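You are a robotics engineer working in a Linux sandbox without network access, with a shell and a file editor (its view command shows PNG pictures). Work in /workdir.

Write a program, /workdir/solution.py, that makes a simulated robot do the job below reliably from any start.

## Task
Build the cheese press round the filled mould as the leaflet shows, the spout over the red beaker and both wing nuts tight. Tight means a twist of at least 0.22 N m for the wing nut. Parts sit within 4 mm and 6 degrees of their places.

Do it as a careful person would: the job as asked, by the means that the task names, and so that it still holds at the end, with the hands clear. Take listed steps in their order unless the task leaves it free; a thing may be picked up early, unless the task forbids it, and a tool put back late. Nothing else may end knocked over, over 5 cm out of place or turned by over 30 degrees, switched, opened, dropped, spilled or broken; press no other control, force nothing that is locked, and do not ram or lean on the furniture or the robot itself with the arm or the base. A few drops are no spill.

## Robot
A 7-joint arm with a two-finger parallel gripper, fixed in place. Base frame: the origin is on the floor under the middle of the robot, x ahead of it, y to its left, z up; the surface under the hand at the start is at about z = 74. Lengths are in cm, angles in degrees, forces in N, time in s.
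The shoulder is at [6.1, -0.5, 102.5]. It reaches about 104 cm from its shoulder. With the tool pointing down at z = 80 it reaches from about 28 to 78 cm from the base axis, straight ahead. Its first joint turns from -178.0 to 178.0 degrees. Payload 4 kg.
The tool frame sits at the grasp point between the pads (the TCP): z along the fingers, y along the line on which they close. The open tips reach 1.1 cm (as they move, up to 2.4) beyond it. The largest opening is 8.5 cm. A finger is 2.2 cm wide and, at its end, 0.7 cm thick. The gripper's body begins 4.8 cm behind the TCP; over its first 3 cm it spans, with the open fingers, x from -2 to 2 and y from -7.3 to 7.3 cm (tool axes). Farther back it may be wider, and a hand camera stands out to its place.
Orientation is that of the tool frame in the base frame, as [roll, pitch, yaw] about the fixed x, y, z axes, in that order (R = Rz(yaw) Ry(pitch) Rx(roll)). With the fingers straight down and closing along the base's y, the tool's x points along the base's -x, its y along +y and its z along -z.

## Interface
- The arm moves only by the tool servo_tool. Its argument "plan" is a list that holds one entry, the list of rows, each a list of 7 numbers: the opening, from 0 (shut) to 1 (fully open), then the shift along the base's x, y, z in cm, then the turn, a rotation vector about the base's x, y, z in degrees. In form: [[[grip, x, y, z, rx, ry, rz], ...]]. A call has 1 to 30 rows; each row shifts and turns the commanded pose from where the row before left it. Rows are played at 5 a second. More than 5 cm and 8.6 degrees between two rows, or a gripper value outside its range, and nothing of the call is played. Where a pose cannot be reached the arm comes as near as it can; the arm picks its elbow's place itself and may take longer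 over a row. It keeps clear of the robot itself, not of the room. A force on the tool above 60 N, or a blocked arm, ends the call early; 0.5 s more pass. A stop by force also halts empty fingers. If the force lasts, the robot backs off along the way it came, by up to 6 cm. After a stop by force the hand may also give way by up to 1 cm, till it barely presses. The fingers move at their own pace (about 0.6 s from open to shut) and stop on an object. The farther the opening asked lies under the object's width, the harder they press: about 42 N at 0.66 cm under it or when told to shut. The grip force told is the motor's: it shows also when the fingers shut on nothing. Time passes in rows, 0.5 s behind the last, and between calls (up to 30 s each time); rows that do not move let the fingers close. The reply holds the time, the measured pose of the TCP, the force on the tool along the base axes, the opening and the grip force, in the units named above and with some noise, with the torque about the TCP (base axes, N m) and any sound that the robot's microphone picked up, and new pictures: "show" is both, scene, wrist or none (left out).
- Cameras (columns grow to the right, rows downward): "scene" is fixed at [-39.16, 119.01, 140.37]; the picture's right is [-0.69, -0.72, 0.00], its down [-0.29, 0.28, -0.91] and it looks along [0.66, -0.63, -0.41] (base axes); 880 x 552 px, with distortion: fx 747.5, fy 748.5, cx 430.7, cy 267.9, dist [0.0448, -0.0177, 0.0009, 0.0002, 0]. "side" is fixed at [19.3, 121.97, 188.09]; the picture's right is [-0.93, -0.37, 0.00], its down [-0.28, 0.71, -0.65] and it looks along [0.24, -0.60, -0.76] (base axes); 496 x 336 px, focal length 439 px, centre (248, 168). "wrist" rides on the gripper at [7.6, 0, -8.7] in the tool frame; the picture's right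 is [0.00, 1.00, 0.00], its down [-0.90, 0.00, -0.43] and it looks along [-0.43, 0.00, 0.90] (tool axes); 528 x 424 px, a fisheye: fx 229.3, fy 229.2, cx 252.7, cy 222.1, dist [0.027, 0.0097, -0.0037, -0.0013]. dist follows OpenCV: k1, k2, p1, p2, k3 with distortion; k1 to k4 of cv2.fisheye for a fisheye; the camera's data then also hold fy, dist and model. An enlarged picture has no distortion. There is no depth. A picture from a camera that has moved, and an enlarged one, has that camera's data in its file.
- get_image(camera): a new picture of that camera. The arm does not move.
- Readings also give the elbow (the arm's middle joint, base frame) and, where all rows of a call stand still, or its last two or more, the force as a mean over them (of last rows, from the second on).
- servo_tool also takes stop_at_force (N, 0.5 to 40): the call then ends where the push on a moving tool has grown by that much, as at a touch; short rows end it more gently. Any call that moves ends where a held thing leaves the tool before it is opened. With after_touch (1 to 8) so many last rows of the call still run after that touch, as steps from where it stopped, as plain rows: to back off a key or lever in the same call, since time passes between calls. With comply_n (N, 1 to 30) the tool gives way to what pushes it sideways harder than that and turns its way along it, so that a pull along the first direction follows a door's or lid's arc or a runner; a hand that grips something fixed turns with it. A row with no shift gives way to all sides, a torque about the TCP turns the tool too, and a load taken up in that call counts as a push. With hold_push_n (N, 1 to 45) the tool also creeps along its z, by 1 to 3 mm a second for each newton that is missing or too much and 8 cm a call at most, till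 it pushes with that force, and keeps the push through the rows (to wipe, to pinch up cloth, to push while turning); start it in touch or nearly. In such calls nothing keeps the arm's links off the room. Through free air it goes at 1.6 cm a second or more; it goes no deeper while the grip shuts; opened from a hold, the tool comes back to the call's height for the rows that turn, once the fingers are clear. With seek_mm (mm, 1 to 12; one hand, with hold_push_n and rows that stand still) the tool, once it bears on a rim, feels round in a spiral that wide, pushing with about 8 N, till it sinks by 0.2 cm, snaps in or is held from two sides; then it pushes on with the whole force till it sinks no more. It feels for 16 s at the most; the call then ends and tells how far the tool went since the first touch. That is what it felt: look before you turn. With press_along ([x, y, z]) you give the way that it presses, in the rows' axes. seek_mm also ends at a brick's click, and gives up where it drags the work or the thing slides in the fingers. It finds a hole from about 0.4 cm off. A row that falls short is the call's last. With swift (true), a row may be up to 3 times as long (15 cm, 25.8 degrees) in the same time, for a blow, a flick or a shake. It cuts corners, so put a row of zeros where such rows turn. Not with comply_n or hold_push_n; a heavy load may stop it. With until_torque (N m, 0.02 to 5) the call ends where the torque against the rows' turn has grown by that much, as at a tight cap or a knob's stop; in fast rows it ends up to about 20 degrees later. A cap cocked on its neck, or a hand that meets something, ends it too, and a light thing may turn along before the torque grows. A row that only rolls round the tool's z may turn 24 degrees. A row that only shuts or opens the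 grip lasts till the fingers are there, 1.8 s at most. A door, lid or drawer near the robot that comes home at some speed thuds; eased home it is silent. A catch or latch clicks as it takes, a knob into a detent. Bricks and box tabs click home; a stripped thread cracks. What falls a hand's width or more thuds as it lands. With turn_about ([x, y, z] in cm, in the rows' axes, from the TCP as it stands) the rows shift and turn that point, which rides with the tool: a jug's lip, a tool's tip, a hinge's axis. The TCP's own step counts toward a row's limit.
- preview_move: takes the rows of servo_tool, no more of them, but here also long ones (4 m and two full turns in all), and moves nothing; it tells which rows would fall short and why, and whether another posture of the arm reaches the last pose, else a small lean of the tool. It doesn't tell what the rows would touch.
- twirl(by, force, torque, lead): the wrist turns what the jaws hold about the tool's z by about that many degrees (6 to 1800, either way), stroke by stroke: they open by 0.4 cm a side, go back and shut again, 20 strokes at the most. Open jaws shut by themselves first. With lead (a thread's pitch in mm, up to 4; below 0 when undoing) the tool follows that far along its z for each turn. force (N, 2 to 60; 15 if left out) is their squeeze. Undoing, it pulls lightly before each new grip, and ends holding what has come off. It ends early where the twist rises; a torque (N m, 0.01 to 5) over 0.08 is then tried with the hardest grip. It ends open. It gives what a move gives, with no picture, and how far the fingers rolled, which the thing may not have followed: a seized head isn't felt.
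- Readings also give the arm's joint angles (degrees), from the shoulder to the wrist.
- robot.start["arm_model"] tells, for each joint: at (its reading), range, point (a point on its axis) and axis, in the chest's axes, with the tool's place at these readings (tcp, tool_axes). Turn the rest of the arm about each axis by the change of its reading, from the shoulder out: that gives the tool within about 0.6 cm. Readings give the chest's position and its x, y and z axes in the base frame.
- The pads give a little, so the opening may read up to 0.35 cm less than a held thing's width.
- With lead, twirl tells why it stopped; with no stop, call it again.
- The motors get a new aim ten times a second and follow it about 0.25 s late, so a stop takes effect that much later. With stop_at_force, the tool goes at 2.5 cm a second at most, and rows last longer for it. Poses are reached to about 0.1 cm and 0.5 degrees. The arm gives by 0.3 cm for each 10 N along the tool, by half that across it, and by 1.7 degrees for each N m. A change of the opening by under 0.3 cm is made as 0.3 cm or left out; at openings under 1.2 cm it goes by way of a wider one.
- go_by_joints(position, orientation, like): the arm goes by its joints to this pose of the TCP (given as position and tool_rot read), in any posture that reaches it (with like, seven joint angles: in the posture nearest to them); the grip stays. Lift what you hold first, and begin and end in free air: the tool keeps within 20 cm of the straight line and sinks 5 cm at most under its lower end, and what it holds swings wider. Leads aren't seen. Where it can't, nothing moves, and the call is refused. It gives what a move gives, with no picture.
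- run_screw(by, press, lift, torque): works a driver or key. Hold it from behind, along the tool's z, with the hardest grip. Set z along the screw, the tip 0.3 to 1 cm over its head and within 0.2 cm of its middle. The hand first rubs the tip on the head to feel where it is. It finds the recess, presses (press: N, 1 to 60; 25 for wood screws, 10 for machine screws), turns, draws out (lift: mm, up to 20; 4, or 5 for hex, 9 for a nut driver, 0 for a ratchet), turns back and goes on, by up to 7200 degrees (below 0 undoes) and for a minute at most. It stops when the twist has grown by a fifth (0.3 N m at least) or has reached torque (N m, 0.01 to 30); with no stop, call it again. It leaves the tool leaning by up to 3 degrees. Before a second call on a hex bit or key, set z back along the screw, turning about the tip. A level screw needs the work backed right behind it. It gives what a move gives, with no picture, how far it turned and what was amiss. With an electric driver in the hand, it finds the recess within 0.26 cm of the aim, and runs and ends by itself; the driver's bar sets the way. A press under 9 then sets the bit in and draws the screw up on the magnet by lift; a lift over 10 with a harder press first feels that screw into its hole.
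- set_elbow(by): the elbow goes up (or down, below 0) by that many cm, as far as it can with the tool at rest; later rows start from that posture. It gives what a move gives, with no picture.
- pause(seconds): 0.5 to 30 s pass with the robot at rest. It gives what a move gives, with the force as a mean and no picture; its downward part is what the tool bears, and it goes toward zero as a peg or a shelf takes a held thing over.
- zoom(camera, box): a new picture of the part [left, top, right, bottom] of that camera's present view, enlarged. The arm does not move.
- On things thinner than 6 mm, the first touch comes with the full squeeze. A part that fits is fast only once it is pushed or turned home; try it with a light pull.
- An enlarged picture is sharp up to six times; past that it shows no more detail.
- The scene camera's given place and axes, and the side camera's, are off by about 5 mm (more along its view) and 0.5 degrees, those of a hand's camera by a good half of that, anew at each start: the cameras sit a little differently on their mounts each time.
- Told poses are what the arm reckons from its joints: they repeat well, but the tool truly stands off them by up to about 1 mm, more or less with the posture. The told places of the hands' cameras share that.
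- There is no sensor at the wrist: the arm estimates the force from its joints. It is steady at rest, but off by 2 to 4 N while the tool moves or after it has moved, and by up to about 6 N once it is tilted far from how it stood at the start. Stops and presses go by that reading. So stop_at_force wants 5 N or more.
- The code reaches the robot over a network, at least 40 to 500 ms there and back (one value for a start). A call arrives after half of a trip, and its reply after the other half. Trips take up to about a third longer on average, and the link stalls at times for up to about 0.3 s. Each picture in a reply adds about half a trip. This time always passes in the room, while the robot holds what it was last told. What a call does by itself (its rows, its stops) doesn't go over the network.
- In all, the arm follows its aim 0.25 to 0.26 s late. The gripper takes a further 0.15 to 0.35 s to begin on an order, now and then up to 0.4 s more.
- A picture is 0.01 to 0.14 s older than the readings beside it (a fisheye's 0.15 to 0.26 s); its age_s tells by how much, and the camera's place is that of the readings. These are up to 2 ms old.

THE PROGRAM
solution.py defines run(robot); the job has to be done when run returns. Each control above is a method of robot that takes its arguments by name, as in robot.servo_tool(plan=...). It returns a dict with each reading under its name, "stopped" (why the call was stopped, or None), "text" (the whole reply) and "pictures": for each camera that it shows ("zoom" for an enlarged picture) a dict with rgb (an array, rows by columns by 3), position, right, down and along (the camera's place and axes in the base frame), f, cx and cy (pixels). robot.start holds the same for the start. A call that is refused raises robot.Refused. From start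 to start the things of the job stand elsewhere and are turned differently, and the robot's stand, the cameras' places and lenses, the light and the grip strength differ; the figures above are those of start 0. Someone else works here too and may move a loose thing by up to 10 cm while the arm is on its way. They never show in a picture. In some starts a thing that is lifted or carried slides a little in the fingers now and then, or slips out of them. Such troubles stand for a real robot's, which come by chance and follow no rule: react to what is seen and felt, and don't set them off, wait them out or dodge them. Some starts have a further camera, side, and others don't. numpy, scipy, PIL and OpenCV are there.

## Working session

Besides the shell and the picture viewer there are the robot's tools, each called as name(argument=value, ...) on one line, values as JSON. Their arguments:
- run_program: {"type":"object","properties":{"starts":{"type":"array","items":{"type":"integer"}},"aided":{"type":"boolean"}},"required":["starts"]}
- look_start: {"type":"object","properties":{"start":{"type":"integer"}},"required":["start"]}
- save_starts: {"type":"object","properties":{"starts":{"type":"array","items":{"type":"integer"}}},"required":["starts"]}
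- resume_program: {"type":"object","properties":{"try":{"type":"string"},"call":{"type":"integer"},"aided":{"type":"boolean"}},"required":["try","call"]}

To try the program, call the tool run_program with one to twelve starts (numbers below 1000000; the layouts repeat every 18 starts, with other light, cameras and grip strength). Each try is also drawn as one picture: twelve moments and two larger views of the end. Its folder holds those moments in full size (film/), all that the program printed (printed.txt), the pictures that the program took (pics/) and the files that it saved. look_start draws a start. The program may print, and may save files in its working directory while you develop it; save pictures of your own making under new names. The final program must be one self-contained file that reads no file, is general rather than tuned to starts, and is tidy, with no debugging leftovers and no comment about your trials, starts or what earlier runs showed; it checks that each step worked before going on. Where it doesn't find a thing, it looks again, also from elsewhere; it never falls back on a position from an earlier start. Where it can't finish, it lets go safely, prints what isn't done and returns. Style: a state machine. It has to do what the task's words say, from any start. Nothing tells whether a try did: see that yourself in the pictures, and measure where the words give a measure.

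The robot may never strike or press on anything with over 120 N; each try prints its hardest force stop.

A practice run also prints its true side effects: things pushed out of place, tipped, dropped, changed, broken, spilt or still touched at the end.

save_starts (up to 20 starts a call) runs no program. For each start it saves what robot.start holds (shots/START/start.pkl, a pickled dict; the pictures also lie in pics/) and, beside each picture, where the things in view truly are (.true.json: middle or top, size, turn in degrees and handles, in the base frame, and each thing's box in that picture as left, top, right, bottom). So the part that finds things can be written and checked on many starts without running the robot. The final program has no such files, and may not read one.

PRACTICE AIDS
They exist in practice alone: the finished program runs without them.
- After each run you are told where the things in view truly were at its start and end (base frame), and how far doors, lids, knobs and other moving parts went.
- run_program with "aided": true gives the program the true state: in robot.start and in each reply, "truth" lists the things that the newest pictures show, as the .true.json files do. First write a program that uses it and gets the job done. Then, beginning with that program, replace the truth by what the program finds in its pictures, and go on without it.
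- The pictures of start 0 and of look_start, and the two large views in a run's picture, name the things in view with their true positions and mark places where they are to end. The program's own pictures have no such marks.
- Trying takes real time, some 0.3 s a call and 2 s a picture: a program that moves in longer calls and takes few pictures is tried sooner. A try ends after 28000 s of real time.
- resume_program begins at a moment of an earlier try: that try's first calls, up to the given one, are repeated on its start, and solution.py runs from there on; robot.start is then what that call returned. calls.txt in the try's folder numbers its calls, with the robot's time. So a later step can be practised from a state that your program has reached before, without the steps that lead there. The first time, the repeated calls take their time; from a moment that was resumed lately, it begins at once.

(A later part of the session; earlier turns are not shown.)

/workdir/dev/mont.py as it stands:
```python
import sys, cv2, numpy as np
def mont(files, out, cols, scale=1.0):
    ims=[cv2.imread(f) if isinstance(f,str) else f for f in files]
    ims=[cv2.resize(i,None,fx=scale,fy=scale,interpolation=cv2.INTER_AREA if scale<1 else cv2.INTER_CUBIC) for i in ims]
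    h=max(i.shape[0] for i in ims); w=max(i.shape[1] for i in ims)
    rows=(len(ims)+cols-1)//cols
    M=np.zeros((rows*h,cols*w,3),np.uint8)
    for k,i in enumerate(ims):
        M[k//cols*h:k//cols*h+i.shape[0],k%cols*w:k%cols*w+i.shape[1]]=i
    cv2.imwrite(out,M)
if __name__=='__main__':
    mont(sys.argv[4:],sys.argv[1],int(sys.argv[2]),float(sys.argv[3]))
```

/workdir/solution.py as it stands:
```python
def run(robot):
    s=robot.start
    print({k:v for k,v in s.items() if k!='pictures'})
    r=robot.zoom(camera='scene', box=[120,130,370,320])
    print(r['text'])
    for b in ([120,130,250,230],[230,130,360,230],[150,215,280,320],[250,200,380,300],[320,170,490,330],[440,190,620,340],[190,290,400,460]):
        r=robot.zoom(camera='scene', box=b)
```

View /workdir/v/a.png

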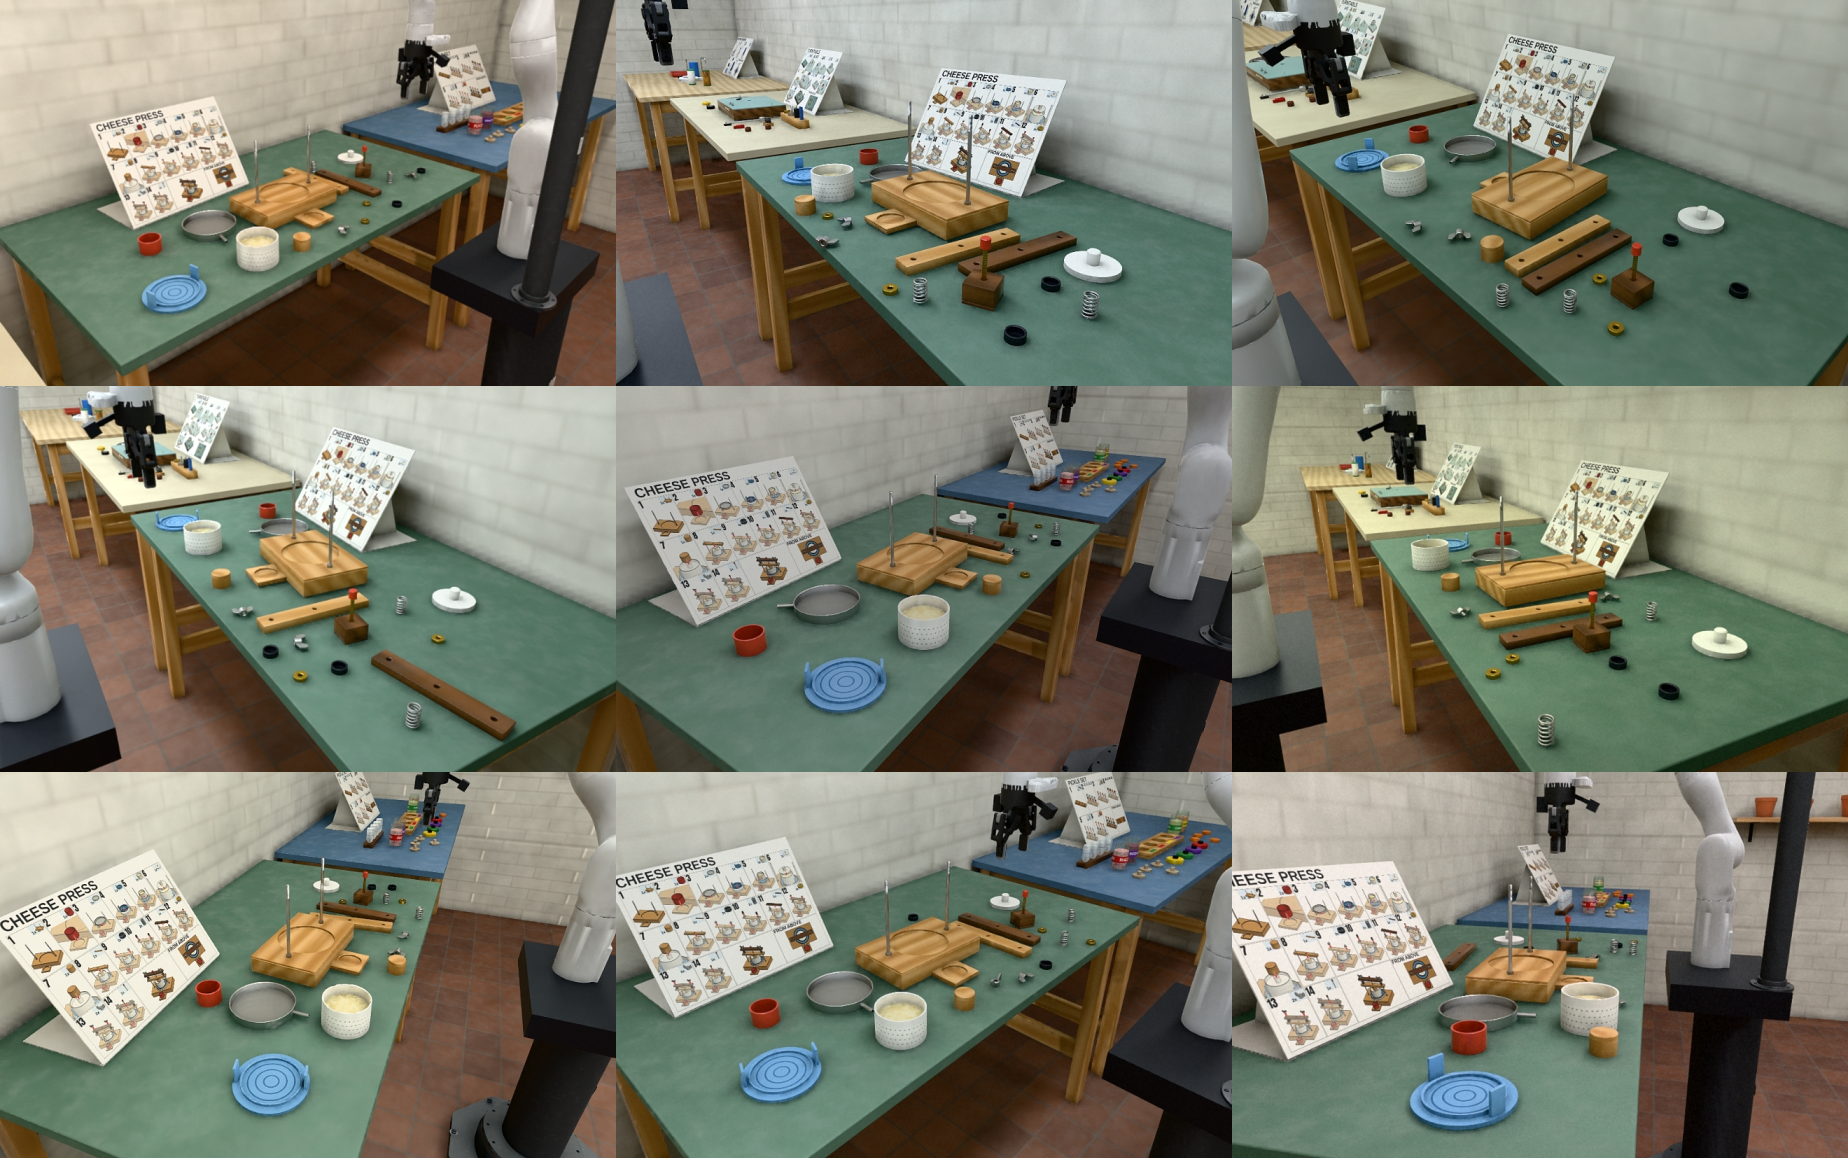

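View /workdir/v/b.png

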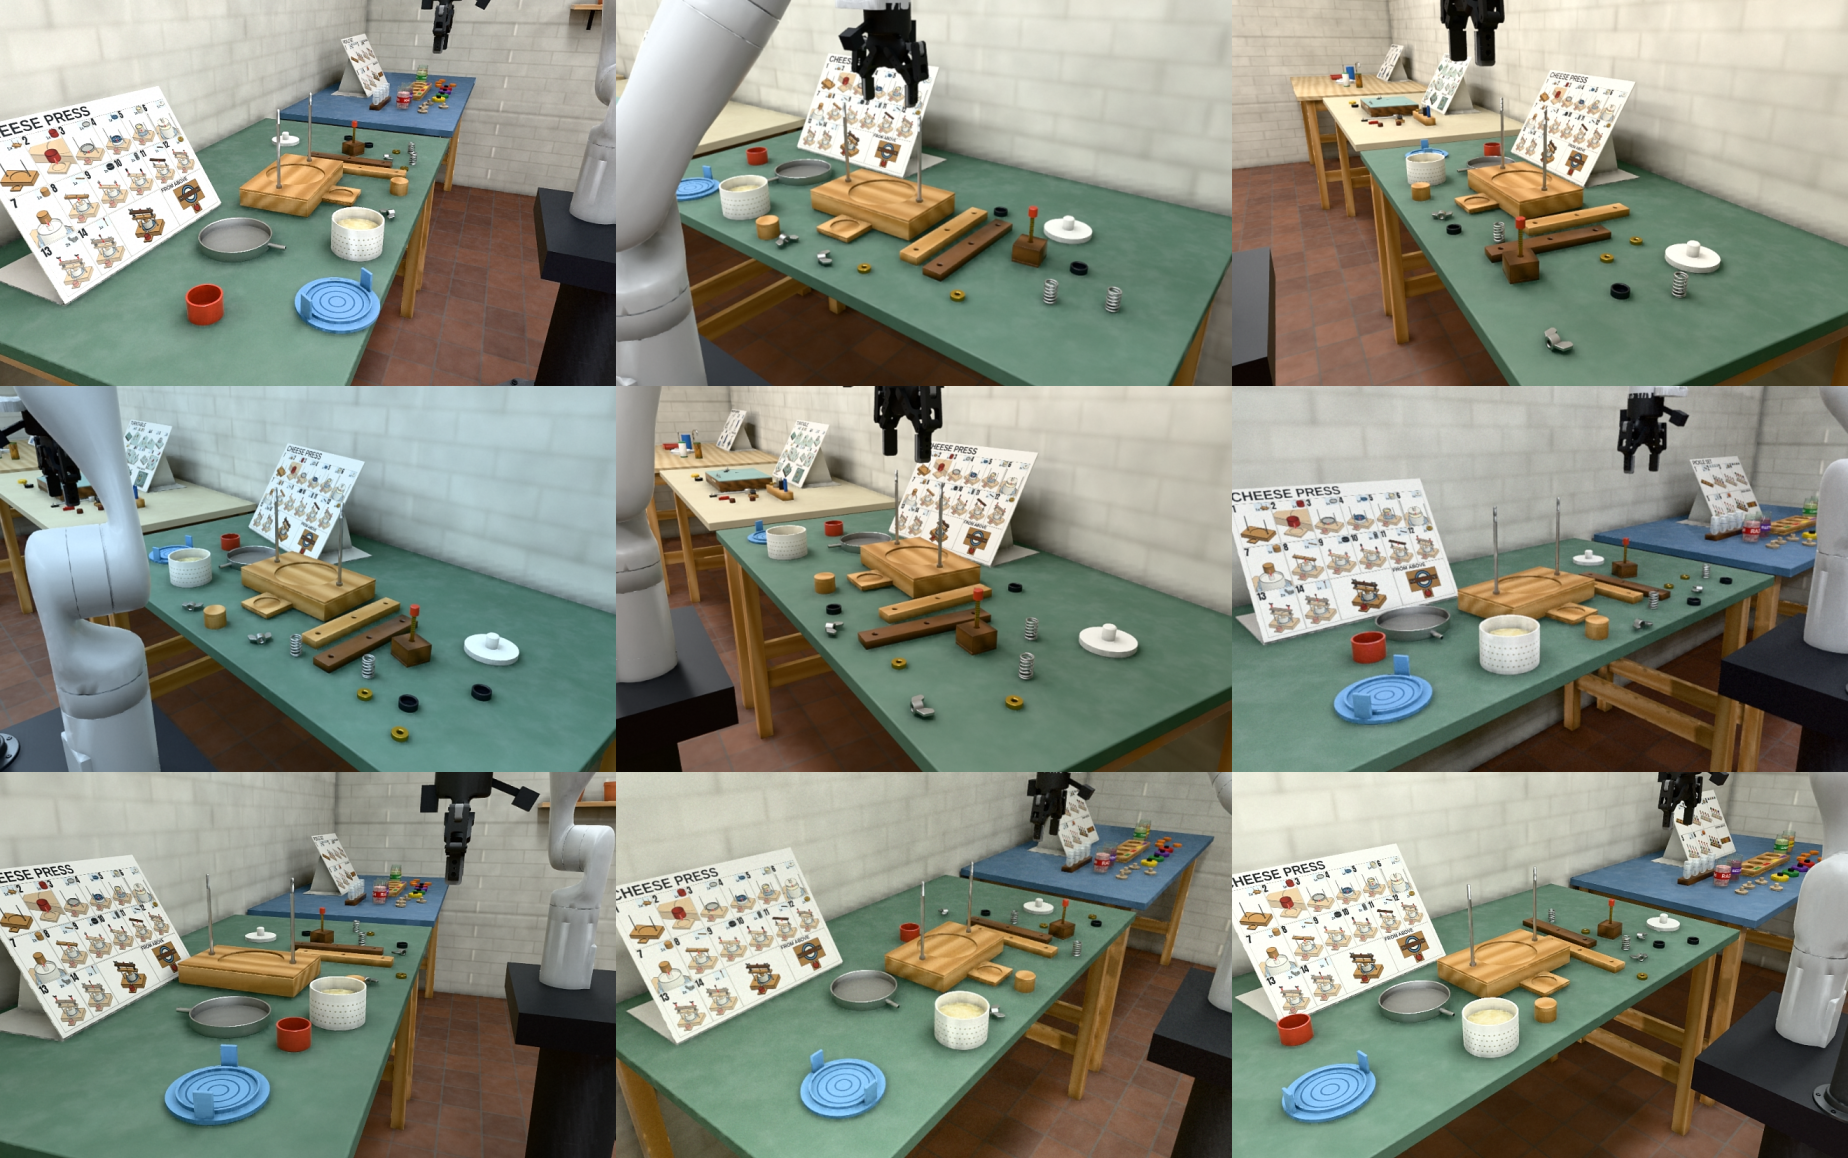

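```bash
cd /workdir; python3 - <<'E'
import pickle,numpy as np
np.set_printoptions(precision=4,suppress=True)
for s in range(18):
    d=pickle.load(open(f'shots/{s}/start.pkl','rb'))
    w=d['pictures']['wrist']
    from scipy.spatial.transform import Rotation as Ro
    R=Ro.from_euler('xyz',d['tool_rot'],degrees=True).as_matrix()
    print(s,{k:v for k,v in w.items() if k not in('rgb','position','right','down','along')}, R.T@(np.array(w['position'])-d['position']), R.T@np.array(w['along']), w['rgb'].shape)
d=pickle.load(open(f'shots/0/start.pkl','rb'))
print(d.keys()); print({k:(type(v),v if k!='rgb' else v.dtype) for k,v in d['pictures']['wrist'].items()})
for s in (0,1,7):
    d=pickle.load(open(f'shots/{s}/start.pkl','rb')); print(d['arm_model'])
E
python3 dev/mont.py v/a.png 3 1.2 shots/{0,1,2,5,6,7}/pics/000_wrist.png
```

```text
0 {'f': 229.3, 'cx': 252.7, 'cy': 222.1, 'fy': 229.2, 'dist': array([ 0.027 ,  0.0097, -0.0037, -0.0013]), 'model': 'fisheye', 'age_s': 0.238} [ 7.6749  0.0434 -8.6134] [-0.4299 -0.0004  0.9029] (424, 528, 3)
1 {'f': 229.3, 'cx': 252.7, 'cy': 222.1, 'fy': 229.2, 'dist': array([ 0.027 ,  0.0097, -0.0037, -0.0013]), 'model': 'fisheye', 'age_s': 0.232} [ 7.7248 -0.0635 -8.6038] [-0.4295 -0.0012  0.9031] (424, 528, 3)
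2 {'f': 229.3, 'cx': 252.7, 'cy': 222.1, 'fy': 229.2, 'dist': array([ 0.027 ,  0.0097, -0.0037, -0.0013]), 'model': 'fisheye', 'age_s': 0.22} [ 7.71 -0.04 -8.62] [-0.4308 -0.      0.9025] (424, 528, 3)
3 {'f': 229.3, 'cx': 252.7, 'cy': 222.1, 'fy': 229.2, 'dist': array([ 0.027 ,  0.0097, -0.0037, -0.0013]), 'model': 'fisheye', 'age_s': 0.194} [ 7.58    0.0032 -8.62  ] [-0.4304  0.0009  0.9026] (424, 528, 3)
4 {'f': 229.3, 'cx': 252.7, 'cy': 222.1, 'fy': 229.2, 'dist': array([ 0.027 ,  0.0097, -0.0037, -0.0013]), 'model': 'fisheye', 'age_s': 0.205} [ 7.7    -0.0066 -8.61  ] [-0.43   -0.0011  0.9028] (424, 528, 3)
5 {'f': 229.3, 'cx': 252.7, 'cy': 222.1, 'fy': 229.2, 'dist': array([ 0.027 ,  0.0097, -0.0037, -0.0013]), 'model': 'fisheye', 'age_s': 0.208} [ 7.6598 -0.0984 -8.5902] [-0.4314  0.0012  0.9022] (424, 528, 3)
6 {'f': 229.3, 'cx': 252.7, 'cy': 222.1, 'fy': 229.2, 'dist': array([ 0.027 ,  0.0097, -0.0037, -0.0013]), 'model': 'fisheye', 'age_s': 0.19} [ 7.64  0.1  -8.58] [-0.432  -0.0007  0.9018] (424, 528, 3)
7 {'f': 229.3, 'cx': 252.7, 'cy': 222.1, 'fy': 229.2, 'dist': array([ 0.027 ,  0.0097, -0.0037, -0.0013]), 'model': 'fisheye', 'age_s': 0.226} [ 7.73  0.   -8.59] [-0.429  -0.0005  0.9033] (424, 528, 3)
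8 {'f': 229.3, 'cx': 252.7, 'cy': 222.1, 'fy': 229.2, 'dist': array([ 0.027 ,  0.0097, -0.0037, -0.0013]), 'model': 'fisheye', 'age_s': 0.176} [ 7.54    0.0132 -8.65  ] [-0.4291  0.0008  0.9033] (424, 528, 3)
9 {'f': 229.3, 'cx': 252.7, 'cy': 222.1, 'fy': 229.2, 'dist': array([ 0.027 ,  0.0097, -0.0037, -0.0013]), 'model': 'fisheye', 'age_s': 0.2} [ 7.73 -0.04 -8.58] [-0.431  -0.0011  0.9023] (424, 528, 3)
10 {'f': 229.3, 'cx': 252.7, 'cy': 222.1, 'fy': 229.2, 'dist': array([ 0.027 ,  0.0097, -0.0037, -0.0013]), 'model': 'fisheye', 'age_s': 0.176} [ 7.6999  0.0634 -8.58  ] [-0.4303  0.0015  0.9027] (424, 528, 3)
11 {'f': 229.3, 'cx': 252.7, 'cy': 222.1, 'fy': 229.2, 'dist': array([ 0.027 ,  0.0097, -0.0037, -0.0013]), 'model': 'fisheye', 'age_s': 0.212} [ 7.555  -0.06   -8.6068] [-0.4304  0.001   0.9027] (424, 528, 3)
12 {'f': 229.3, 'cx': 252.7, 'cy': 222.1, 'fy': 229.2, 'dist': array([ 0.027 ,  0.0097, -0.0037, -0.0013]), 'model': 'fisheye', 'age_s': 0.224} [ 7.58 -0.12 -8.41] [-0.4307 -0.0001  0.9025] (424, 528, 3)
13 {'f': 229.3, 'cx': 252.7, 'cy': 222.1, 'fy': 229.2, 'dist': array([ 0.027 ,  0.0097, -0.0037, -0.0013]), 'model': 'fisheye', 'age_s': 0.21} [ 7.64 -0.09 -8.61] [-0.4322  0.0004  0.9018] (424, 528, 3)
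14 {'f': 229.3, 'cx': 252.7, 'cy': 222.1, 'fy': 229.2, 'dist': array([ 0.027 ,  0.0097, -0.0037, -0.0013]), 'model': 'fisheye', 'age_s': 0.202} [ 7.6199  0.0883 -8.5899] [-0.4293 -0.0023  0.9031] (424, 528, 3)
15 {'f': 229.3, 'cx': 252.7, 'cy': 222.1, 'fy': 229.2, 'dist': array([ 0.027 ,  0.0097, -0.0037, -0.0013]), 'model': 'fisheye', 'age_s': 0.231} [ 7.52  0.07 -8.59] [-0.4292 -0.0003  0.9032] (424, 528, 3)
16 {'f': 229.3, 'cx': 252.7, 'cy': 222.1, 'fy': 229.2, 'dist': array([ 0.027 ,  0.0097, -0.0037, -0.0013]), 'model': 'fisheye', 'age_s': 0.244} [ 7.6298 -0.0783 -8.6101] [-0.4313  0.0005  0.9022] (424, 528, 3)
17 {'f': 229.3, 'cx': 252.7, 'cy': 222.1, 'fy': 229.2, 'dist': array([ 0.027 ,  0.0097, -0.0037, -0.0013]), 'model': 'fisheye', 'age_s': 0.226} [ 7.5003 -0.0176 -8.5   ] [-0.4319 -0.0015  0.902 ] (424, 528, 3)
dict_keys(['stopped', 'text', 'clock', 'position', 'tool_rot', 'contact_force', 'torque', 'width', 'finger_force', 'joint angles', 'elbow', 'chest position', 'chest axes', 'pictures', 'arm_model'])
{'position': (<class 'numpy.ndarray'>, array([ 37.57,  -8.22, 114.41])), 'right': (<class 'numpy.ndarray'>, array([0.0002, 1.    , 0.0005])), 'down': (<class 'numpy.ndarray'>, array([ 0.9021, -0.0004,  0.4315])), 'along': (<class 'numpy.ndarray'>, array([ 0.4315,  0.0004, -0.9021])), 'f': (<class 'float'>, 229.3), 'cx': (<class 'float'>, 252.7), 'cy': (<class 'float'>, 222.1), 'fy': (<class 'float'>, 229.2), 'dist': (<class 'numpy.ndarray'>, array([ 0.027 ,  0.0097, -0.0037, -0.0013])), 'model': (<class 'str'>, 'fisheye'), 'age_s': (<class 'float'>, 0.238), 'rgb': (<class 'numpy.ndarray'>, dtype('uint8'))}
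{'at': [7.73, 13.14, 25.35, 90.18, -5.72, 77.87, -161.74], 'range': [[-175.0, 175.0], [-126.0, 126.0], [-175.0, 175.0], [2.0, 145.0], [-175.0, 175.0], [-117.0, 117.0], [-175.0, 175.0]], 'point': [[6.0, 0.0, -12.84], [6.07, -0.53, 0.0], [10.9, -0.52, 20.49], [15.82, 0.73, 40.91], [35.37, -5.04, 36.5], [45.22, -8.27, 34.29], [45.25, -8.26, 17.55]], 'axis': [[0.0, 0.0, 1.0], [-0.1345, 0.9909, 0.0], [-0.2253, -0.0306, -0.9738], [0.2916, 0.9516, -0.0973], [-0.9289, 0.306, 0.2086], [0.3128, 0.9498, 0.0001], [-0.0015, 0.0004, 1.0]], 'slides': [False, False, False, False, False, False, False], 'tcp': [45.27, -8.26, 3.34], 'tool_axes': [[-1.0, -0.0005, -0.0015], [-0.0005, 1.0, -0.0004], [0.0015, -0.0004, -1.0]]}
{'at': [68.71, 19.19, 1.52, 77.82, -0.47, 82.79, 112.7], 'range': [[-175.0, 175.0], [-126.0, 126.0], [-175.0, 175.0], [2.0, 145.0], [-175.0, 175.0], [-117.0, 117.0], [-175.0, 175.0]], 'point': [[6.0, 0.0, -12.84], [6.5, -0.2, 0.0], [9.61, 6.02, 19.87], [11.53, 12.71, 39.73], [18.95, 32.03, 37.18], [23.01, 41.73, 35.89], [23.02, 41.78, 19.15]], 'axis': [[0.0, 0.0, 1.0], [-0.9318, 0.3631, 0.0], [-0.1193, -0.3063, -0.9444], [-0.9224, 0.3862, -0.0087], [-0.3844, -0.9151, 0.122], [-0.922, 0.3872, -0.0006], [-0.0019, -0.0031, 1.0]], 'slides': [False, False, False, False, False, False, False], 'tcp': [23.05, 41.83, 4.94], 'tool_axes': [[-1.0, 0.0014, -0.0019], [0.0014, 1.0, 0.0031], [0.0019, 0.0031, -1.0]]}
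{'at': [-29.38, 34.92, -52.26, 79.96, 27.54, 78.35, 156.73], 'range': [[-175.0, 175.0], [-126.0, 126.0], [-175.0, 175.0], [2.0, 145.0], [-175.0, 175.0], [-117.0, 117.0], [-175.0, 175.0]], 'point': [[6.0, 0.0, -12.84], [5.74, -0.47, 0.0], [15.92, -6.93, 17.25], [26.24, -12.3, 34.79], [44.82, -3.68, 30.87], [54.35, 0.43, 28.73], [54.34, 0.45, 11.98]], 'axis': [[0.0, 0.0, 1.0], [0.4905, 0.8714, 0.0], [-0.4988, 0.2808, -0.82], [-0.2648, 0.8515, 0.4526], [-0.8996, -0.3871, 0.202], [-0.3953, 0.9186, -0.0001], [0.0, 0.0002, 1.0]], 'slides': [False, False, False, False, False, False, False], 'tcp': [54.34, 0.44, -2.22], 'tool_axes': [[-1.0, -0.0002, 0.0], [-0.0002, 1.0, -0.0002], [0.0, -0.0002, -1.0]]}
```

View /workdir/v/a.png

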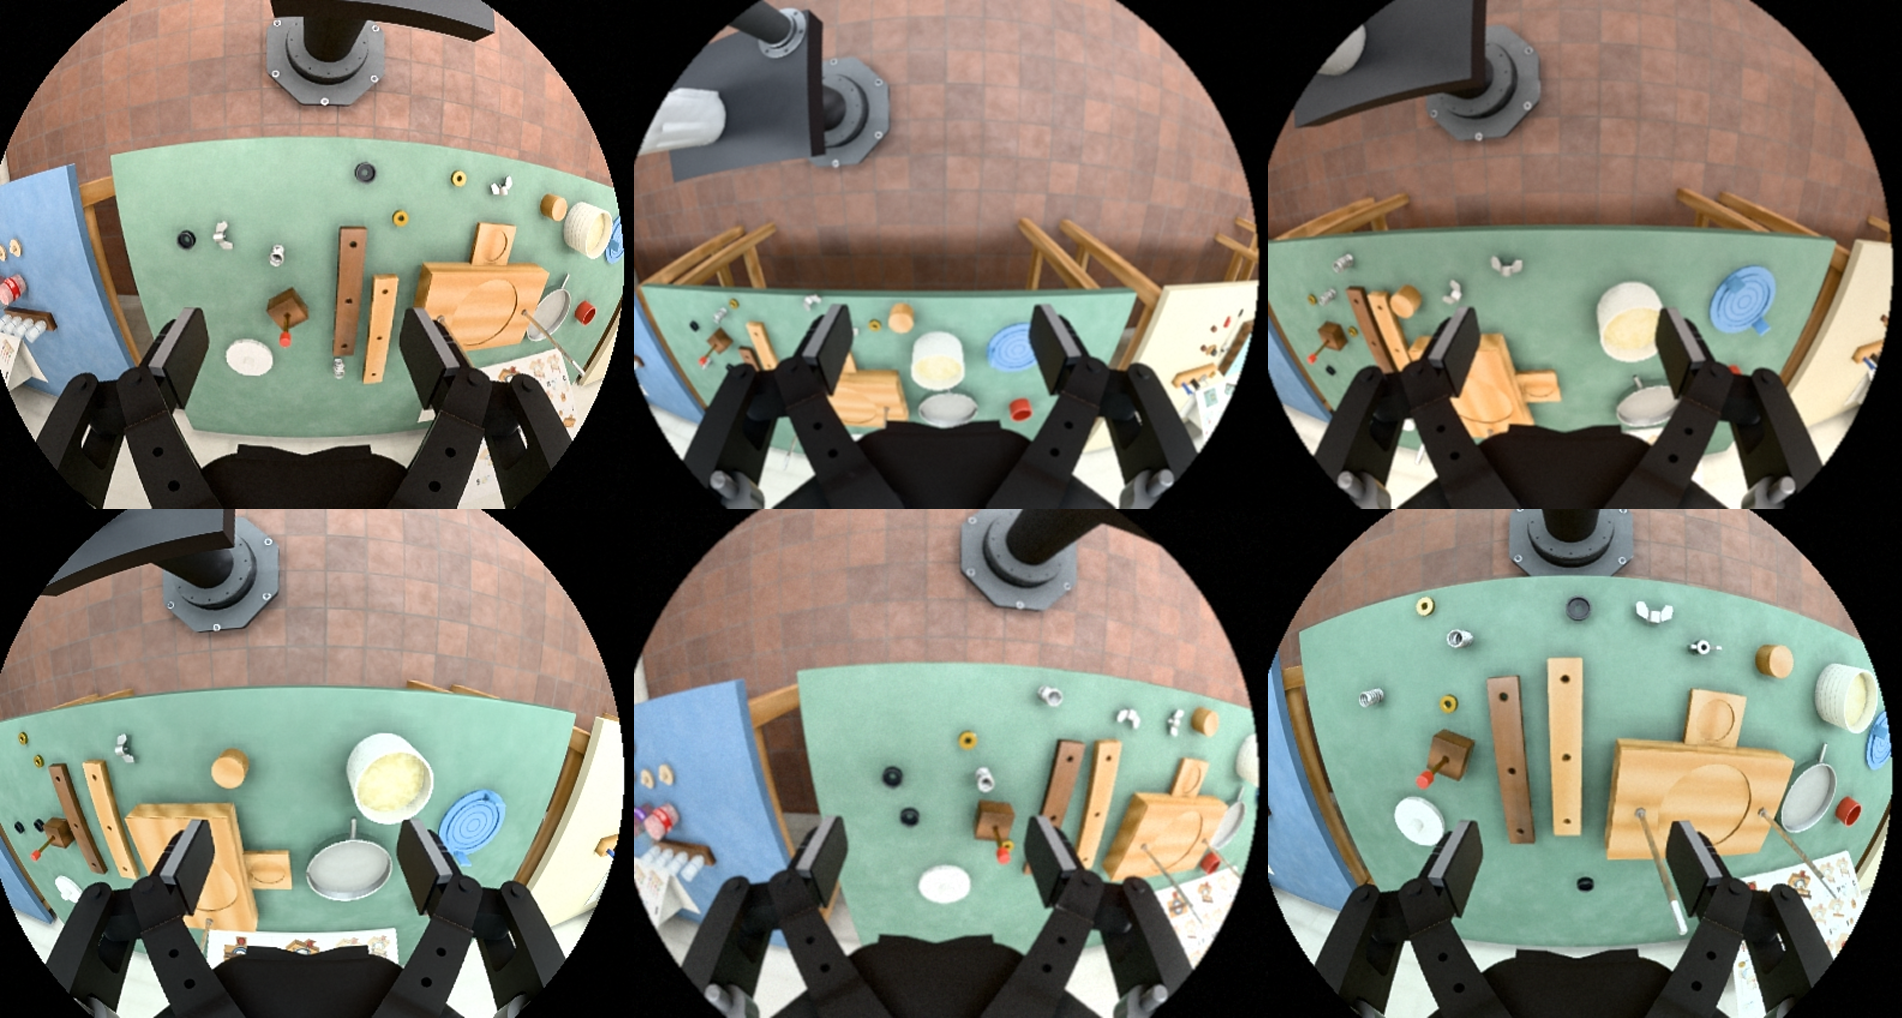

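```bash
cd /workdir; cat > dev/lib0.py <<'E'
import numpy as np, time, pickle, cv2
from scipy.spatial.transform import Rotation as Ro
np.set_printoptions(precision=3,suppress=True,linewidth=200)
def rot(v): return Ro.from_rotvec(v,degrees=True).as_matrix()
def rvec(R): return Ro.from_matrix(R).as_rotvec(degrees=True)
def down(az,tilt=0.0):
    """tool x (camera side) toward azimuth az; tilt>0 points fingers toward az"""
    R=np.diag([1.,-1,-1])
    return rot([0,0,az])@rot([0,-tilt,0])@R
class Arm:
    def __init__(s,robot):
        s.r=robot; s.take(robot.start); s.grip=min(1,s.last['width']/8.5); s.log=[]
        m=robot.start['arm_model']; s.m=m
        s.cp=np.array(robot.start['chest position']); s.cR=np.array(robot.start['chest axes']).T
    def take(s,r):
        s.last=r; s.p=np.array(r['position'],float); s.R=Ro.from_euler('xyz',r['tool_rot'],degrees=True).as_matrix(); s.q=np.array(r['joint angles'])
        return r
    def fk(s,q):
        m=s.m; R=np.eye(3); t=np.zeros(3); ax=[];pt=[]
        for i in range(7):
            a=np.array(m['axis'][i]); a/=np.linalg.norm(a); p=np.array(m['point'][i])
            ax.append(R@a); pt.append(R@p+t)
            Ri=rot(a*(q[i]-m['at'][i])); t=t+R@(p-Ri@p); R=R@Ri
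        return R@np.array(m['tcp'])+t+s.cp, R@np.array(m['tool_axes']).T, np.array(ax), np.array(pt)+s.cp
    def say(s,tag=''):
        r=s.last
        print(tag,'t',r['clock'],'p',s.p,'rot',r['tool_rot'],'q',s.q,'F',r['contact_force'],'T',r['torque'],'w',r['width'],r['finger_force'],r['stopped'])
    def move(s,p=None,R=None,grip=None,step=3.0,turn=8.0,hold=1,via=None,**k):
        p=s.p if p is None else np.array(p,float); R=s.R if R is None else R
        if grip is not None: s.grip=grip
        d=p-s.p; w=rvec(R@s.R.T)
        n=int(max(1,np.ceil(np.linalg.norm(d)/step),np.ceil(np.linalg.norm(w)/turn)))
        rows=[[s.grip,*(d/n),*(w/n)]]*n+[[s.grip,0,0,0,0,0,0]]*hold
        rows=[[float(x) for x in r] for r in rows]
        for i in range(0,len(rows),30):
            r=s.take(s.r.servo_tool(plan=[rows[i:i+30]],**k))
            if r['stopped']: break
        return r
    def joints(s,p,R,like):
        return s.take(s.r.go_by_joints(position=[float(x) for x in p],orientation=[float(x) for x in Ro.from_matrix(R).as_euler('xyz',degrees=True)],like=[float(x) for x in like]))
def project(c,P):
    P=np.atleast_2d(P)-c['position']; X=P@np.array([c['right'],c['down'],c['along']]).T
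    fy=c.get('fy',c['f'])
    if c.get('model')=='fisheye':
        r=np.hypot(X[:,0],X[:,1])+1e-9; th=np.arctan2(r,X[:,2]); k=c['dist']
        d=th*(1+k[0]*th**2+k[1]*th**4+k[2]*th**6+k[3]*th**8)/r
        x,y=X[:,0]*d,X[:,1]*d
    else:
        x,y=X[:,0]/X[:,2],X[:,1]/X[:,2]
        if c.get('dist') is not None:
            k=c['dist']; r2=x*x+y*y; g=1+k[0]*r2+k[1]*r2**2+k[4]*r2**3
            x,y=x*g+2*k[2]*x*y+k[3]*(r2+2*x*x), y*g+k[2]*(r2+2*y*y)+2*k[3]*x*y
    return np.stack([c['f']*x+c['cx'],fy*y+c['cy']],1)
E
cat dev/lib0.py > solution.py; cat >> solution.py <<'E'
def run(robot):
    a=Arm(robot); t0=time.time()
    def T(x): print('   real',x,round(time.time()-t0,1))
    a.joints([50,0,105],down(0),[0,20,0,80,0,80,0]); a.say('j'); T('j'); print(a.last['text']); print(a.fk(a.q)[0])
    r=robot.get_image(camera='wrist'); T('img'); print(r['text'], r.keys())
    for b in ([220,180,308,250],[100,100,276,240],[0,0,528,424],[200,280,300,380]):
        r=robot.zoom(camera='wrist',box=b); T('zoom'); print(r['text']); print({k:(v if k!='rgb' else v.shape) for k,v in r['pictures']['zoom'].items()})
    a.move([50,-20,90]); a.say('m'); T('m'); print(a.last['text']); print(a.fk(a.q)[0])
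    a.move([50,-20,90]); a.say('m'); T('m')
    a.move([50,-20,90],down(90)); a.say('m'); T('m')
    a.move([70,-20,90],down(0,20),show='wrist'); a.say('m'); T('m'); print(a.fk(a.q)[0])
    a.move([70,-20,110],down(0,20)); a.say('m'); T('m')
    a.move([60,50,110],down(40,20)); a.say('m'); T('m');print(a.fk(a.q)[0])
    a.move([40,50,105],down(40,0)); a.say('m'); T('m');print(a.fk(a.q)[0])
    for az in (40,-45,-120):
        a.move([40,50,105],down(az,0)); a.say('m'); T('m')
        sc=robot.start['pictures']['scene']; u,v=project(sc,a.p+[0,0,8])[0]
        robot.zoom(camera='scene',box=[int(u-150),int(max(0,v-100)),int(u+150),int(max(0,v-100)+200)]); T('z')
    r=robot.preview_move(plan=[[[1,60,30,-25,0,0,0]]]); print(r['text'],r.keys()); T('pv')
    r=robot.preview_move(plan=[[[1,5,0,0,0,0,0]]]); print(r['text'],r.keys()); T('pv')
    r=robot.preview_move(plan=[[[1,0,0,0,0,0,-90]]]); print(r['text'],r.keys()); T('pv')
    a.take(robot.pause(seconds=20)); T('pause'); print(a.last['text'])
E
```

```text
(no output)
```

run_program(starts=[0])

```text
start 0: the program ran to its end; ended at 63 s after 23 calls; force stops 0; side effects: none; picture: runs/003_start0/film.png
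truly, at the start (base frame, cm): cheese press base middle [60.7, 25.0, 85.6], turned -90.0 degrees; whey beaker middle [69.4, 65.6, 75.8], turned 132.0 degrees; whey pan middle [66.9, 49.0, 75.1], turned -101.0 degrees; draining plate middle [48.8, 71.6, 76.1], turned 101.0 degrees; filled cheese mould middle [47.0, 49.7, 77.3], turned -81.0 degrees; cheese follower middle [76.9, -19.0, 75.8], turned 71.0 degrees; pusher block middle [44.0, 37.8, 75.7], turned -153.0 degrees; pressure bar middle [70.8, 5.7, 74.9], turned 3.0 degrees; top bar middle [62.7, -0.7, 74.8], turned 0.0 degrees; gauge rod middle [64.2, -10.9, 79.4], turned -57.0 degrees; spring cup middle [52.1, -27.1, 74.6], turned 26.0 degrees; press spring middle [78.3, -1.4, 75.8], turned 45.0 degrees; thick washer middle [48.6, 6.5, 74.4], turned 59.0 degrees; spring cup middle [42.0, 0.5, 74.6], turned 151.0 degrees; press spring middle [54.2, -12.3, 75.8], turned 55.0 degrees; thick washer middle [41.7, 15.7, 74.4], turned 171.0 degrees
truly, at the end (base frame, cm): cheese press base middle [60.7, 25.0, 85.6], turned -90.0 degrees; whey beaker middle [69.4, 65.6, 75.8], turned 132.0 degrees; whey pan middle [66.9, 49.0, 75.1], turned -101.0 degrees; draining plate middle [48.8, 71.6, 76.1], turned 101.0 degrees; filled cheese mould middle [47.0, 49.7, 77.3], turned -81.0 degrees; cheese follower middle [76.9, -19.0, 75.8], turned 71.0 degrees; pusher block middle [44.0, 37.8, 75.7], turned -153.0 degrees; pressure bar middle [70.8, 5.7, 74.9], turned 3.0 degrees; top bar middle [62.7, -0.7, 74.8], turned 0.0 degrees; gauge rod middle [64.2, -10.9, 79.4], turned -57.0 degrees; spring cup middle [52.1, -27.1, 74.6], turned 26.0 degrees; press spring middle [78.3, -1.4, 75.8], turned 45.0 degrees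; thick washer middle [48.6, 6.5, 74.4], turned 59.0 degrees; spring cup middle [42.0, 0.5, 74.6], turned 151.0 degrees; press spring middle [54.2, -12.3, 75.8], turned 55.0 degrees; thick washer middle [41.7, 15.7, 74.4], turned 171.0 degrees
] rot [-179.8, 0.1, 90.0] q [-37.6  33.7 -20.8  91.   13.7  57.9 102.7] F [0.6, 1.5, 0.9] T [-0.3, 0.17, -0.07] w 8.53 0.1 None
   real m 19.3
m t 22.0 p [ 69.98 -19.96  90.02] rot [179.8, -20.2, -0.1] q [-20.7  43.2  -0.2  73.5  -9.3  44.7  25.9] F [-0.6, 1.5, 0.5] T [-0.17, 0.03, -0.17] w 8.53 0.0 None
   real m 22.3
[ 69.911 -20.033  89.957]
m t 24.5 p [ 69.93 -19.98 110.  ] rot [-179.9, -19.9, -0.2] q [-20.2  37.7   1.2  46.2  -7.9  77.5  21.3] F [-0.6, 1.2, 1.1] T [-0.17, 0.02, -0.1] w 8.53 0.2 None
   real m 24.6
m t 30.5 p [ 60.12  50.09 110.03] rot [-179.9, -20.3, 40.3] q [42.2 53.5 -6.9 15.3  7.2 91.1 -3.6] F [-1.7, -0.4, 0.7] T [0.09, -0.13, -0.16] w 8.53 0.1 None
   real m 29.2
[ 60.054  50.11  110.004]
m t 32.9 p [ 39.98  49.98 104.93] rot [179.9, 0.4, 39.9] q [ 53.1  44.7  -7.8  39.3   5.5  96.6 -18.1] F [0.2, 0.5, 2.0] T [-0.04, 0.04, -0.21] w 8.53 0.1 None
   real m 31.6
[ 40.02   50.    104.972]
m t 34.1 p [ 40.01  49.95 105.  ] rot [-180.0, -0.1, 39.9] q [ 53.   44.1  -7.8  40.4   5.5  95.7 -18.2] F [0.1, 1.1, 1.8] T [-0.19, 0.05, -0.13] w 8.53 0.1 None
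   real m 32.4
   real z 33.5
m t 37.7 p [ 40.06  49.97 105.03] rot [179.8, 0.2, -44.8] q [ 58.1  44.    7.8  40.2  -5.7  96.2 -97.9] F [-0.8, 0.8, 1.1] T [-0.02, -0.06, -0.15] w 8.53 0.1 None
   real m 36.3
   real z 37.8
m t 41.2 p [ 39.93  49.95 105.02] rot [179.9, -0.2, -120.2] q [  63.    44.3   21.7   40.8  -15.1   96.9 -169.1] F [0.9, 1.5, 1.3] T [-0.18, 0.17, -0.09] w 8.53 0.0 None
   real m 39.7
   real z 40.7
would fall short: row 1 (row 1: joint 4 at its end (1 is at the shoulder); short by 64.0 cm and 0.0 degrees; no clear posture reaches the last pose from here) dict_keys(['stopped', 'text', 'would fall short', 'pictures'])
   real pv 41.0
every row is in reach dict_keys(['stopped', 'text', 'every row is in reach', 'pictures'])
   real pv 41.2
would fall short: row 1 (row 1: joint 6, 7 at its end (1 is at the shoulder); short by 0.1 cm and 63.0 degrees; another posture of the arm reaches the last pose) dict_keys(['stopped', 'text', 'would fall short', 'pictures'])
   real pv 41.5
   real pause 52.2
clock: 63.3
position: [39.93, 49.94, 105.02]
tool_rot: [179.9, -0.2, -120.1]
contact_force: [0.8, 1.6, 1.2]
mean force: [0.85, 1.42, 1.29]
torque: [-0.2, 0.16, -0.09]
width: 8.53
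finger_force: 0.1
joint angles: [63.0, 44.3, 21.7, 40.8, -15.1, 96.9, -169.0]
elbow: [20.0, 26.1, 132.4]
chest position: [-0.01, 0.01, 102.48]
chest axes: [[1.0, 0.0, 0.0], [0.0, 1.0, 0.0], [0.0, 0.0, 1.0]]
```

```bash
cd /workdir; cat $(ls -d runs/* | tail -1)/printed.txt; ls $(ls -d runs/* | tail -1)/pics
```

```text
j t 9.0 p [ 49.99  -0.   104.97] rot [179.9, -0.1, 0.1] q [-1.2 18.3 -1.5 83.6  0.5 78.  -0.3] F [0.1, -0.5, 0.4] T [0.0, 0.06, -0.11] w 8.53 0.0 None
   real j 7.4
clock: 9.0
position: [49.99, -0.0, 104.97]
tool_rot: [179.9, -0.1, 0.1]
contact_force: [0.1, -0.5, 0.4]
torque: [0.0, 0.06, -0.11]
width: 8.53
finger_force: 0.0
joint angles: [-1.2, 18.3, -1.5, 83.6, 0.5, 78.0, -0.3]
elbow: [19.2, -0.81, 142.38]
chest position: [-0.01, 0.01, 102.48]
chest axes: [[1.0, 0.0, 0.0], [0.0, 1.0, 0.0], [0.0, 0.0, 1.0]]
[ 49.99    0.023 105.004]
   real img 9.4
taken dict_keys(['stopped', 'text', 'taken', 'pictures'])
   real zoom 10.4
5.85 times; it has an f, cx and cy of its own
{'position': array([ 57.54,   0.05, 113.62]), 'right': array([-0., -1.,  0.]), 'down': array([-0.903,  0.   ,  0.429]), 'along': array([-0.429,  0.   , -0.903]), 'f': 1342.4, 'cx': 194.5, 'cy': 307.1, 'age_s': 0.256, 'rgb': (528, 528, 3)}
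   real zoom 11.4
2.37 times; it has an f, cx and cy of its own
{'position': array([ 57.54,   0.05, 113.62]), 'right': array([-0., -1.,  0.]), 'down': array([-0.903,  0.   ,  0.429]), 'along': array([-0.429,  0.   , -0.903]), 'f': 542.5, 'cx': 467.3, 'cy': 426.2, 'age_s': 0.231, 'rgb': (528, 528, 3)}
   real zoom 12.5
0.54 times; it has an f, cx and cy of its own
{'position': array([ 57.54,   0.05, 113.62]), 'right': array([-0., -1.,  0.]), 'down': array([-0.903,  0.   ,  0.429]), 'along': array([-0.429,  0.   , -0.903]), 'f': 123.1, 'cx': 263.8, 'cy': 263.8, 'age_s': 0.229, 'rgb': (528, 528, 3)}
   real zoom 13.4
4.07 times; it has an f, cx and cy of its own
{'position': array([ 57.54,   0.05, 113.62]), 'right': array([-0., -1.,  0.]), 'down': array([-0.903,  0.   ,  0.429]), 'along': array([-0.429,  0.   , -0.903]), 'f': 932.5, 'cx': 277.4, 'cy': -240.5, 'age_s': 0.26, 'rgb': (528, 528, 3)}
m t 14.0 p [ 49.97 -20.01  90.03] rot [180.0, -0.1, 0.0] q [-23.   31.5   2.5  92.   -1.6  56.5  26. ] F [-1.0, 0.6, 1.6] T [-0.2, -0.09, -0.13] w 8.53 0.1 None
   real m 15.5
clock: 14.0
position: [49.97, -20.01, 90.03]
tool_rot: [180.0, -0.1, 0.0]
contact_force: [-1.0, 0.6, 1.6]
torque: [-0.2, -0.09, -0.13]
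width: 8.53
finger_force: 0.1
joint angles: [-23.0, 31.5, 2.5, 92.0, -1.6, 56.5, 26.0]
elbow: [26.0, -9.09, 138.29]
joints allow a turn about the tool's z of: [250.0, -200.0]
chest position: [-0.01, 0.01, 102.48]
chest axes: [[1.0, 0.0, 0.0], [0.0, 1.0, 0.0], [0.0, 0.0, 1.0]]
[ 49.918 -19.972  90.033]
m t 15.2 p [ 49.98 -19.97  90.05] rot [179.9, -0.1, 0.0] q [-22.9  31.5   2.5  92.   -1.5  56.4  26. ] F [-0.9, 0.6, 1.6] T [-0.19, -0.07, -0.13] w 8.53 0.1 None
   real m 16.5
m t 18.6 p [ 50.05 -19.97  90.01] rot [-179.8, 0.1, 90.0] q [-37.6  33.7 -20.8  91.   13.7  57.9 102.7] F [0.6, 1.5, 0.9] T [-0.3, 0.17, -0.07] w 8.53 0.1 None
   real m 19.3
m t 22.0 p [ 69.98 -19.96  90.02] rot [179.8, -20.2, -0.1] q [-20.7  43.2  -0.2  73.5  -9.3  44.7  25.9] F [-0.6, 1.5, 0.5] T [-0.17, 0.03, -0.17] w 8.53 0.0 None
   real m 22.3
[ 69.911 -20.033  89.957]
m t 24.5 p [ 69.93 -19.98 110.  ] rot [-179.9, -19.9, -0.2] q [-20.2  37.7   1.2  46.2  -7.9  77.5  21.3] F [-0.6, 1.2, 1.1] T [-0.17, 0.02, -0.1] w 8.53 0.2 None
   real m 24.6
m t 30.5 p [ 60.12  50.09 110.03] rot [-179.9, -20.3, 40.3] q [42.2 53.5 -6.9 15.3  7.2 91.1 -3.6] F [-1.7, -0.4, 0.7] T [0.09, -0.13, -0.16] w 8.53 0.1 None
   real m 29.2
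[ 60.054  50.11  110.004]
m t 32.9 p [ 39.98  49.98 104.93] rot [179.9, 0.4, 39.9] q [ 53.1  44.7  -7.8  39.3   5.5  96.6 -18.1] F [0.2, 0.5, 2.0] T [-0.04, 0.04, -0.21] w 8.53 0.1 None
   real m 31.6
[ 40.02   50.    104.972]
m t 34.1 p [ 40.01  49.95 105.  ] rot [-180.0, -0.1, 39.9] q [ 53.   44.1  -7.8  40.4   5.5  95.7 -18.2] F [0.1, 1.1, 1.8] T [-0.19, 0.05, -0.13] w 8.53 0.1 None
   real m 32.4
   real z 33.5
m t 37.7 p [ 40.06  49.97 105.03] rot [179.8, 0.2, -44.8] q [ 58.1  44.    7.8  40.2  -5.7  96.2 -97.9] F [-0.8, 0.8, 1.1] T [-0.02, -0.06, -0.15] w 8.53 0.1 None
   real m 36.3
   real z 37.8
m t 41.2 p [ 39.93  49.95 105.02] rot [179.9, -0.2, -120.2] q [  63.    44.3   21.7   40.8  -15.1   96.9 -169.1] F [0.9, 1.5, 1.3] T [-0.18, 0.17, -0.09] w 8.53 0.0 None
   real m 39.7
   real z 40.7
would fall short: row 1 (row 1: joint 4 at its end (1 is at the shoulder); short by 64.0 cm and 0.0 degrees; no clear posture reaches the last pose from here) dict_keys(['stopped', 'text', 'would fall short', 'pictures'])
   real pv 41.0
every row is in reach dict_keys(['stopped', 'text', 'every row is in reach', 'pictures'])
   real pv 41.2
would fall short: row 1 (row 1: joint 6, 7 at its end (1 is at the shoulder); short by 0.1 cm and 63.0 degrees; another posture of the arm reaches the last pose) dict_keys(['stopped', 'text', 'would fall short', 'pictures'])
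   real pv 41.5
   real pause 52.2
clock: 63.3
position: [39.93, 49.94, 105.02]
tool_rot: [179.9, -0.2, -120.1]
contact_force: [0.8, 1.6, 1.2]
mean force: [0.85, 1.42, 1.29]
torque: [-0.2, 0.16, -0.09]
width: 8.53
finger_force: 0.1
joint angles: [63.0, 44.3, 21.7, 40.8, -15.1, 96.9, -169.0]
elbow: [20.0, 26.1, 132.4]
chest position: [-0.01, 0.01, 102.48]
chest axes: [[1.0, 0.0, 0.0], [0.0, 1.0, 0.0], [0.0, 0.0, 1.0]]
000_scene.json
000_scene.png
000_side.json
000_side.png
000_wrist.json
000_wrist.png
003_wrist.json
003_wrist.png
004_zoom.json
004_zoom.png
005_zoom.json
005_zoom.png
006_zoom.json
006_zoom.png
007_zoom.json
007_zoom.png
012_wrist.json
012_wrist.png
019_zoom.json
019_zoom.png
022_zoom.json
022_zoom.png
024_zoom.json
024_zoom.png
```

```bash
cd /workdir; R=runs/003_start0/pics; python3 dev/mont.py v/a.png 3 1 $R/003_wrist.png $R/00[4-7]_zoom.png $R/012_wrist.png;  python3 dev/mont.py v/b.png 2 1 $R/019_zoom.png $R/02?_zoom.png
```

```text
(no output)
```

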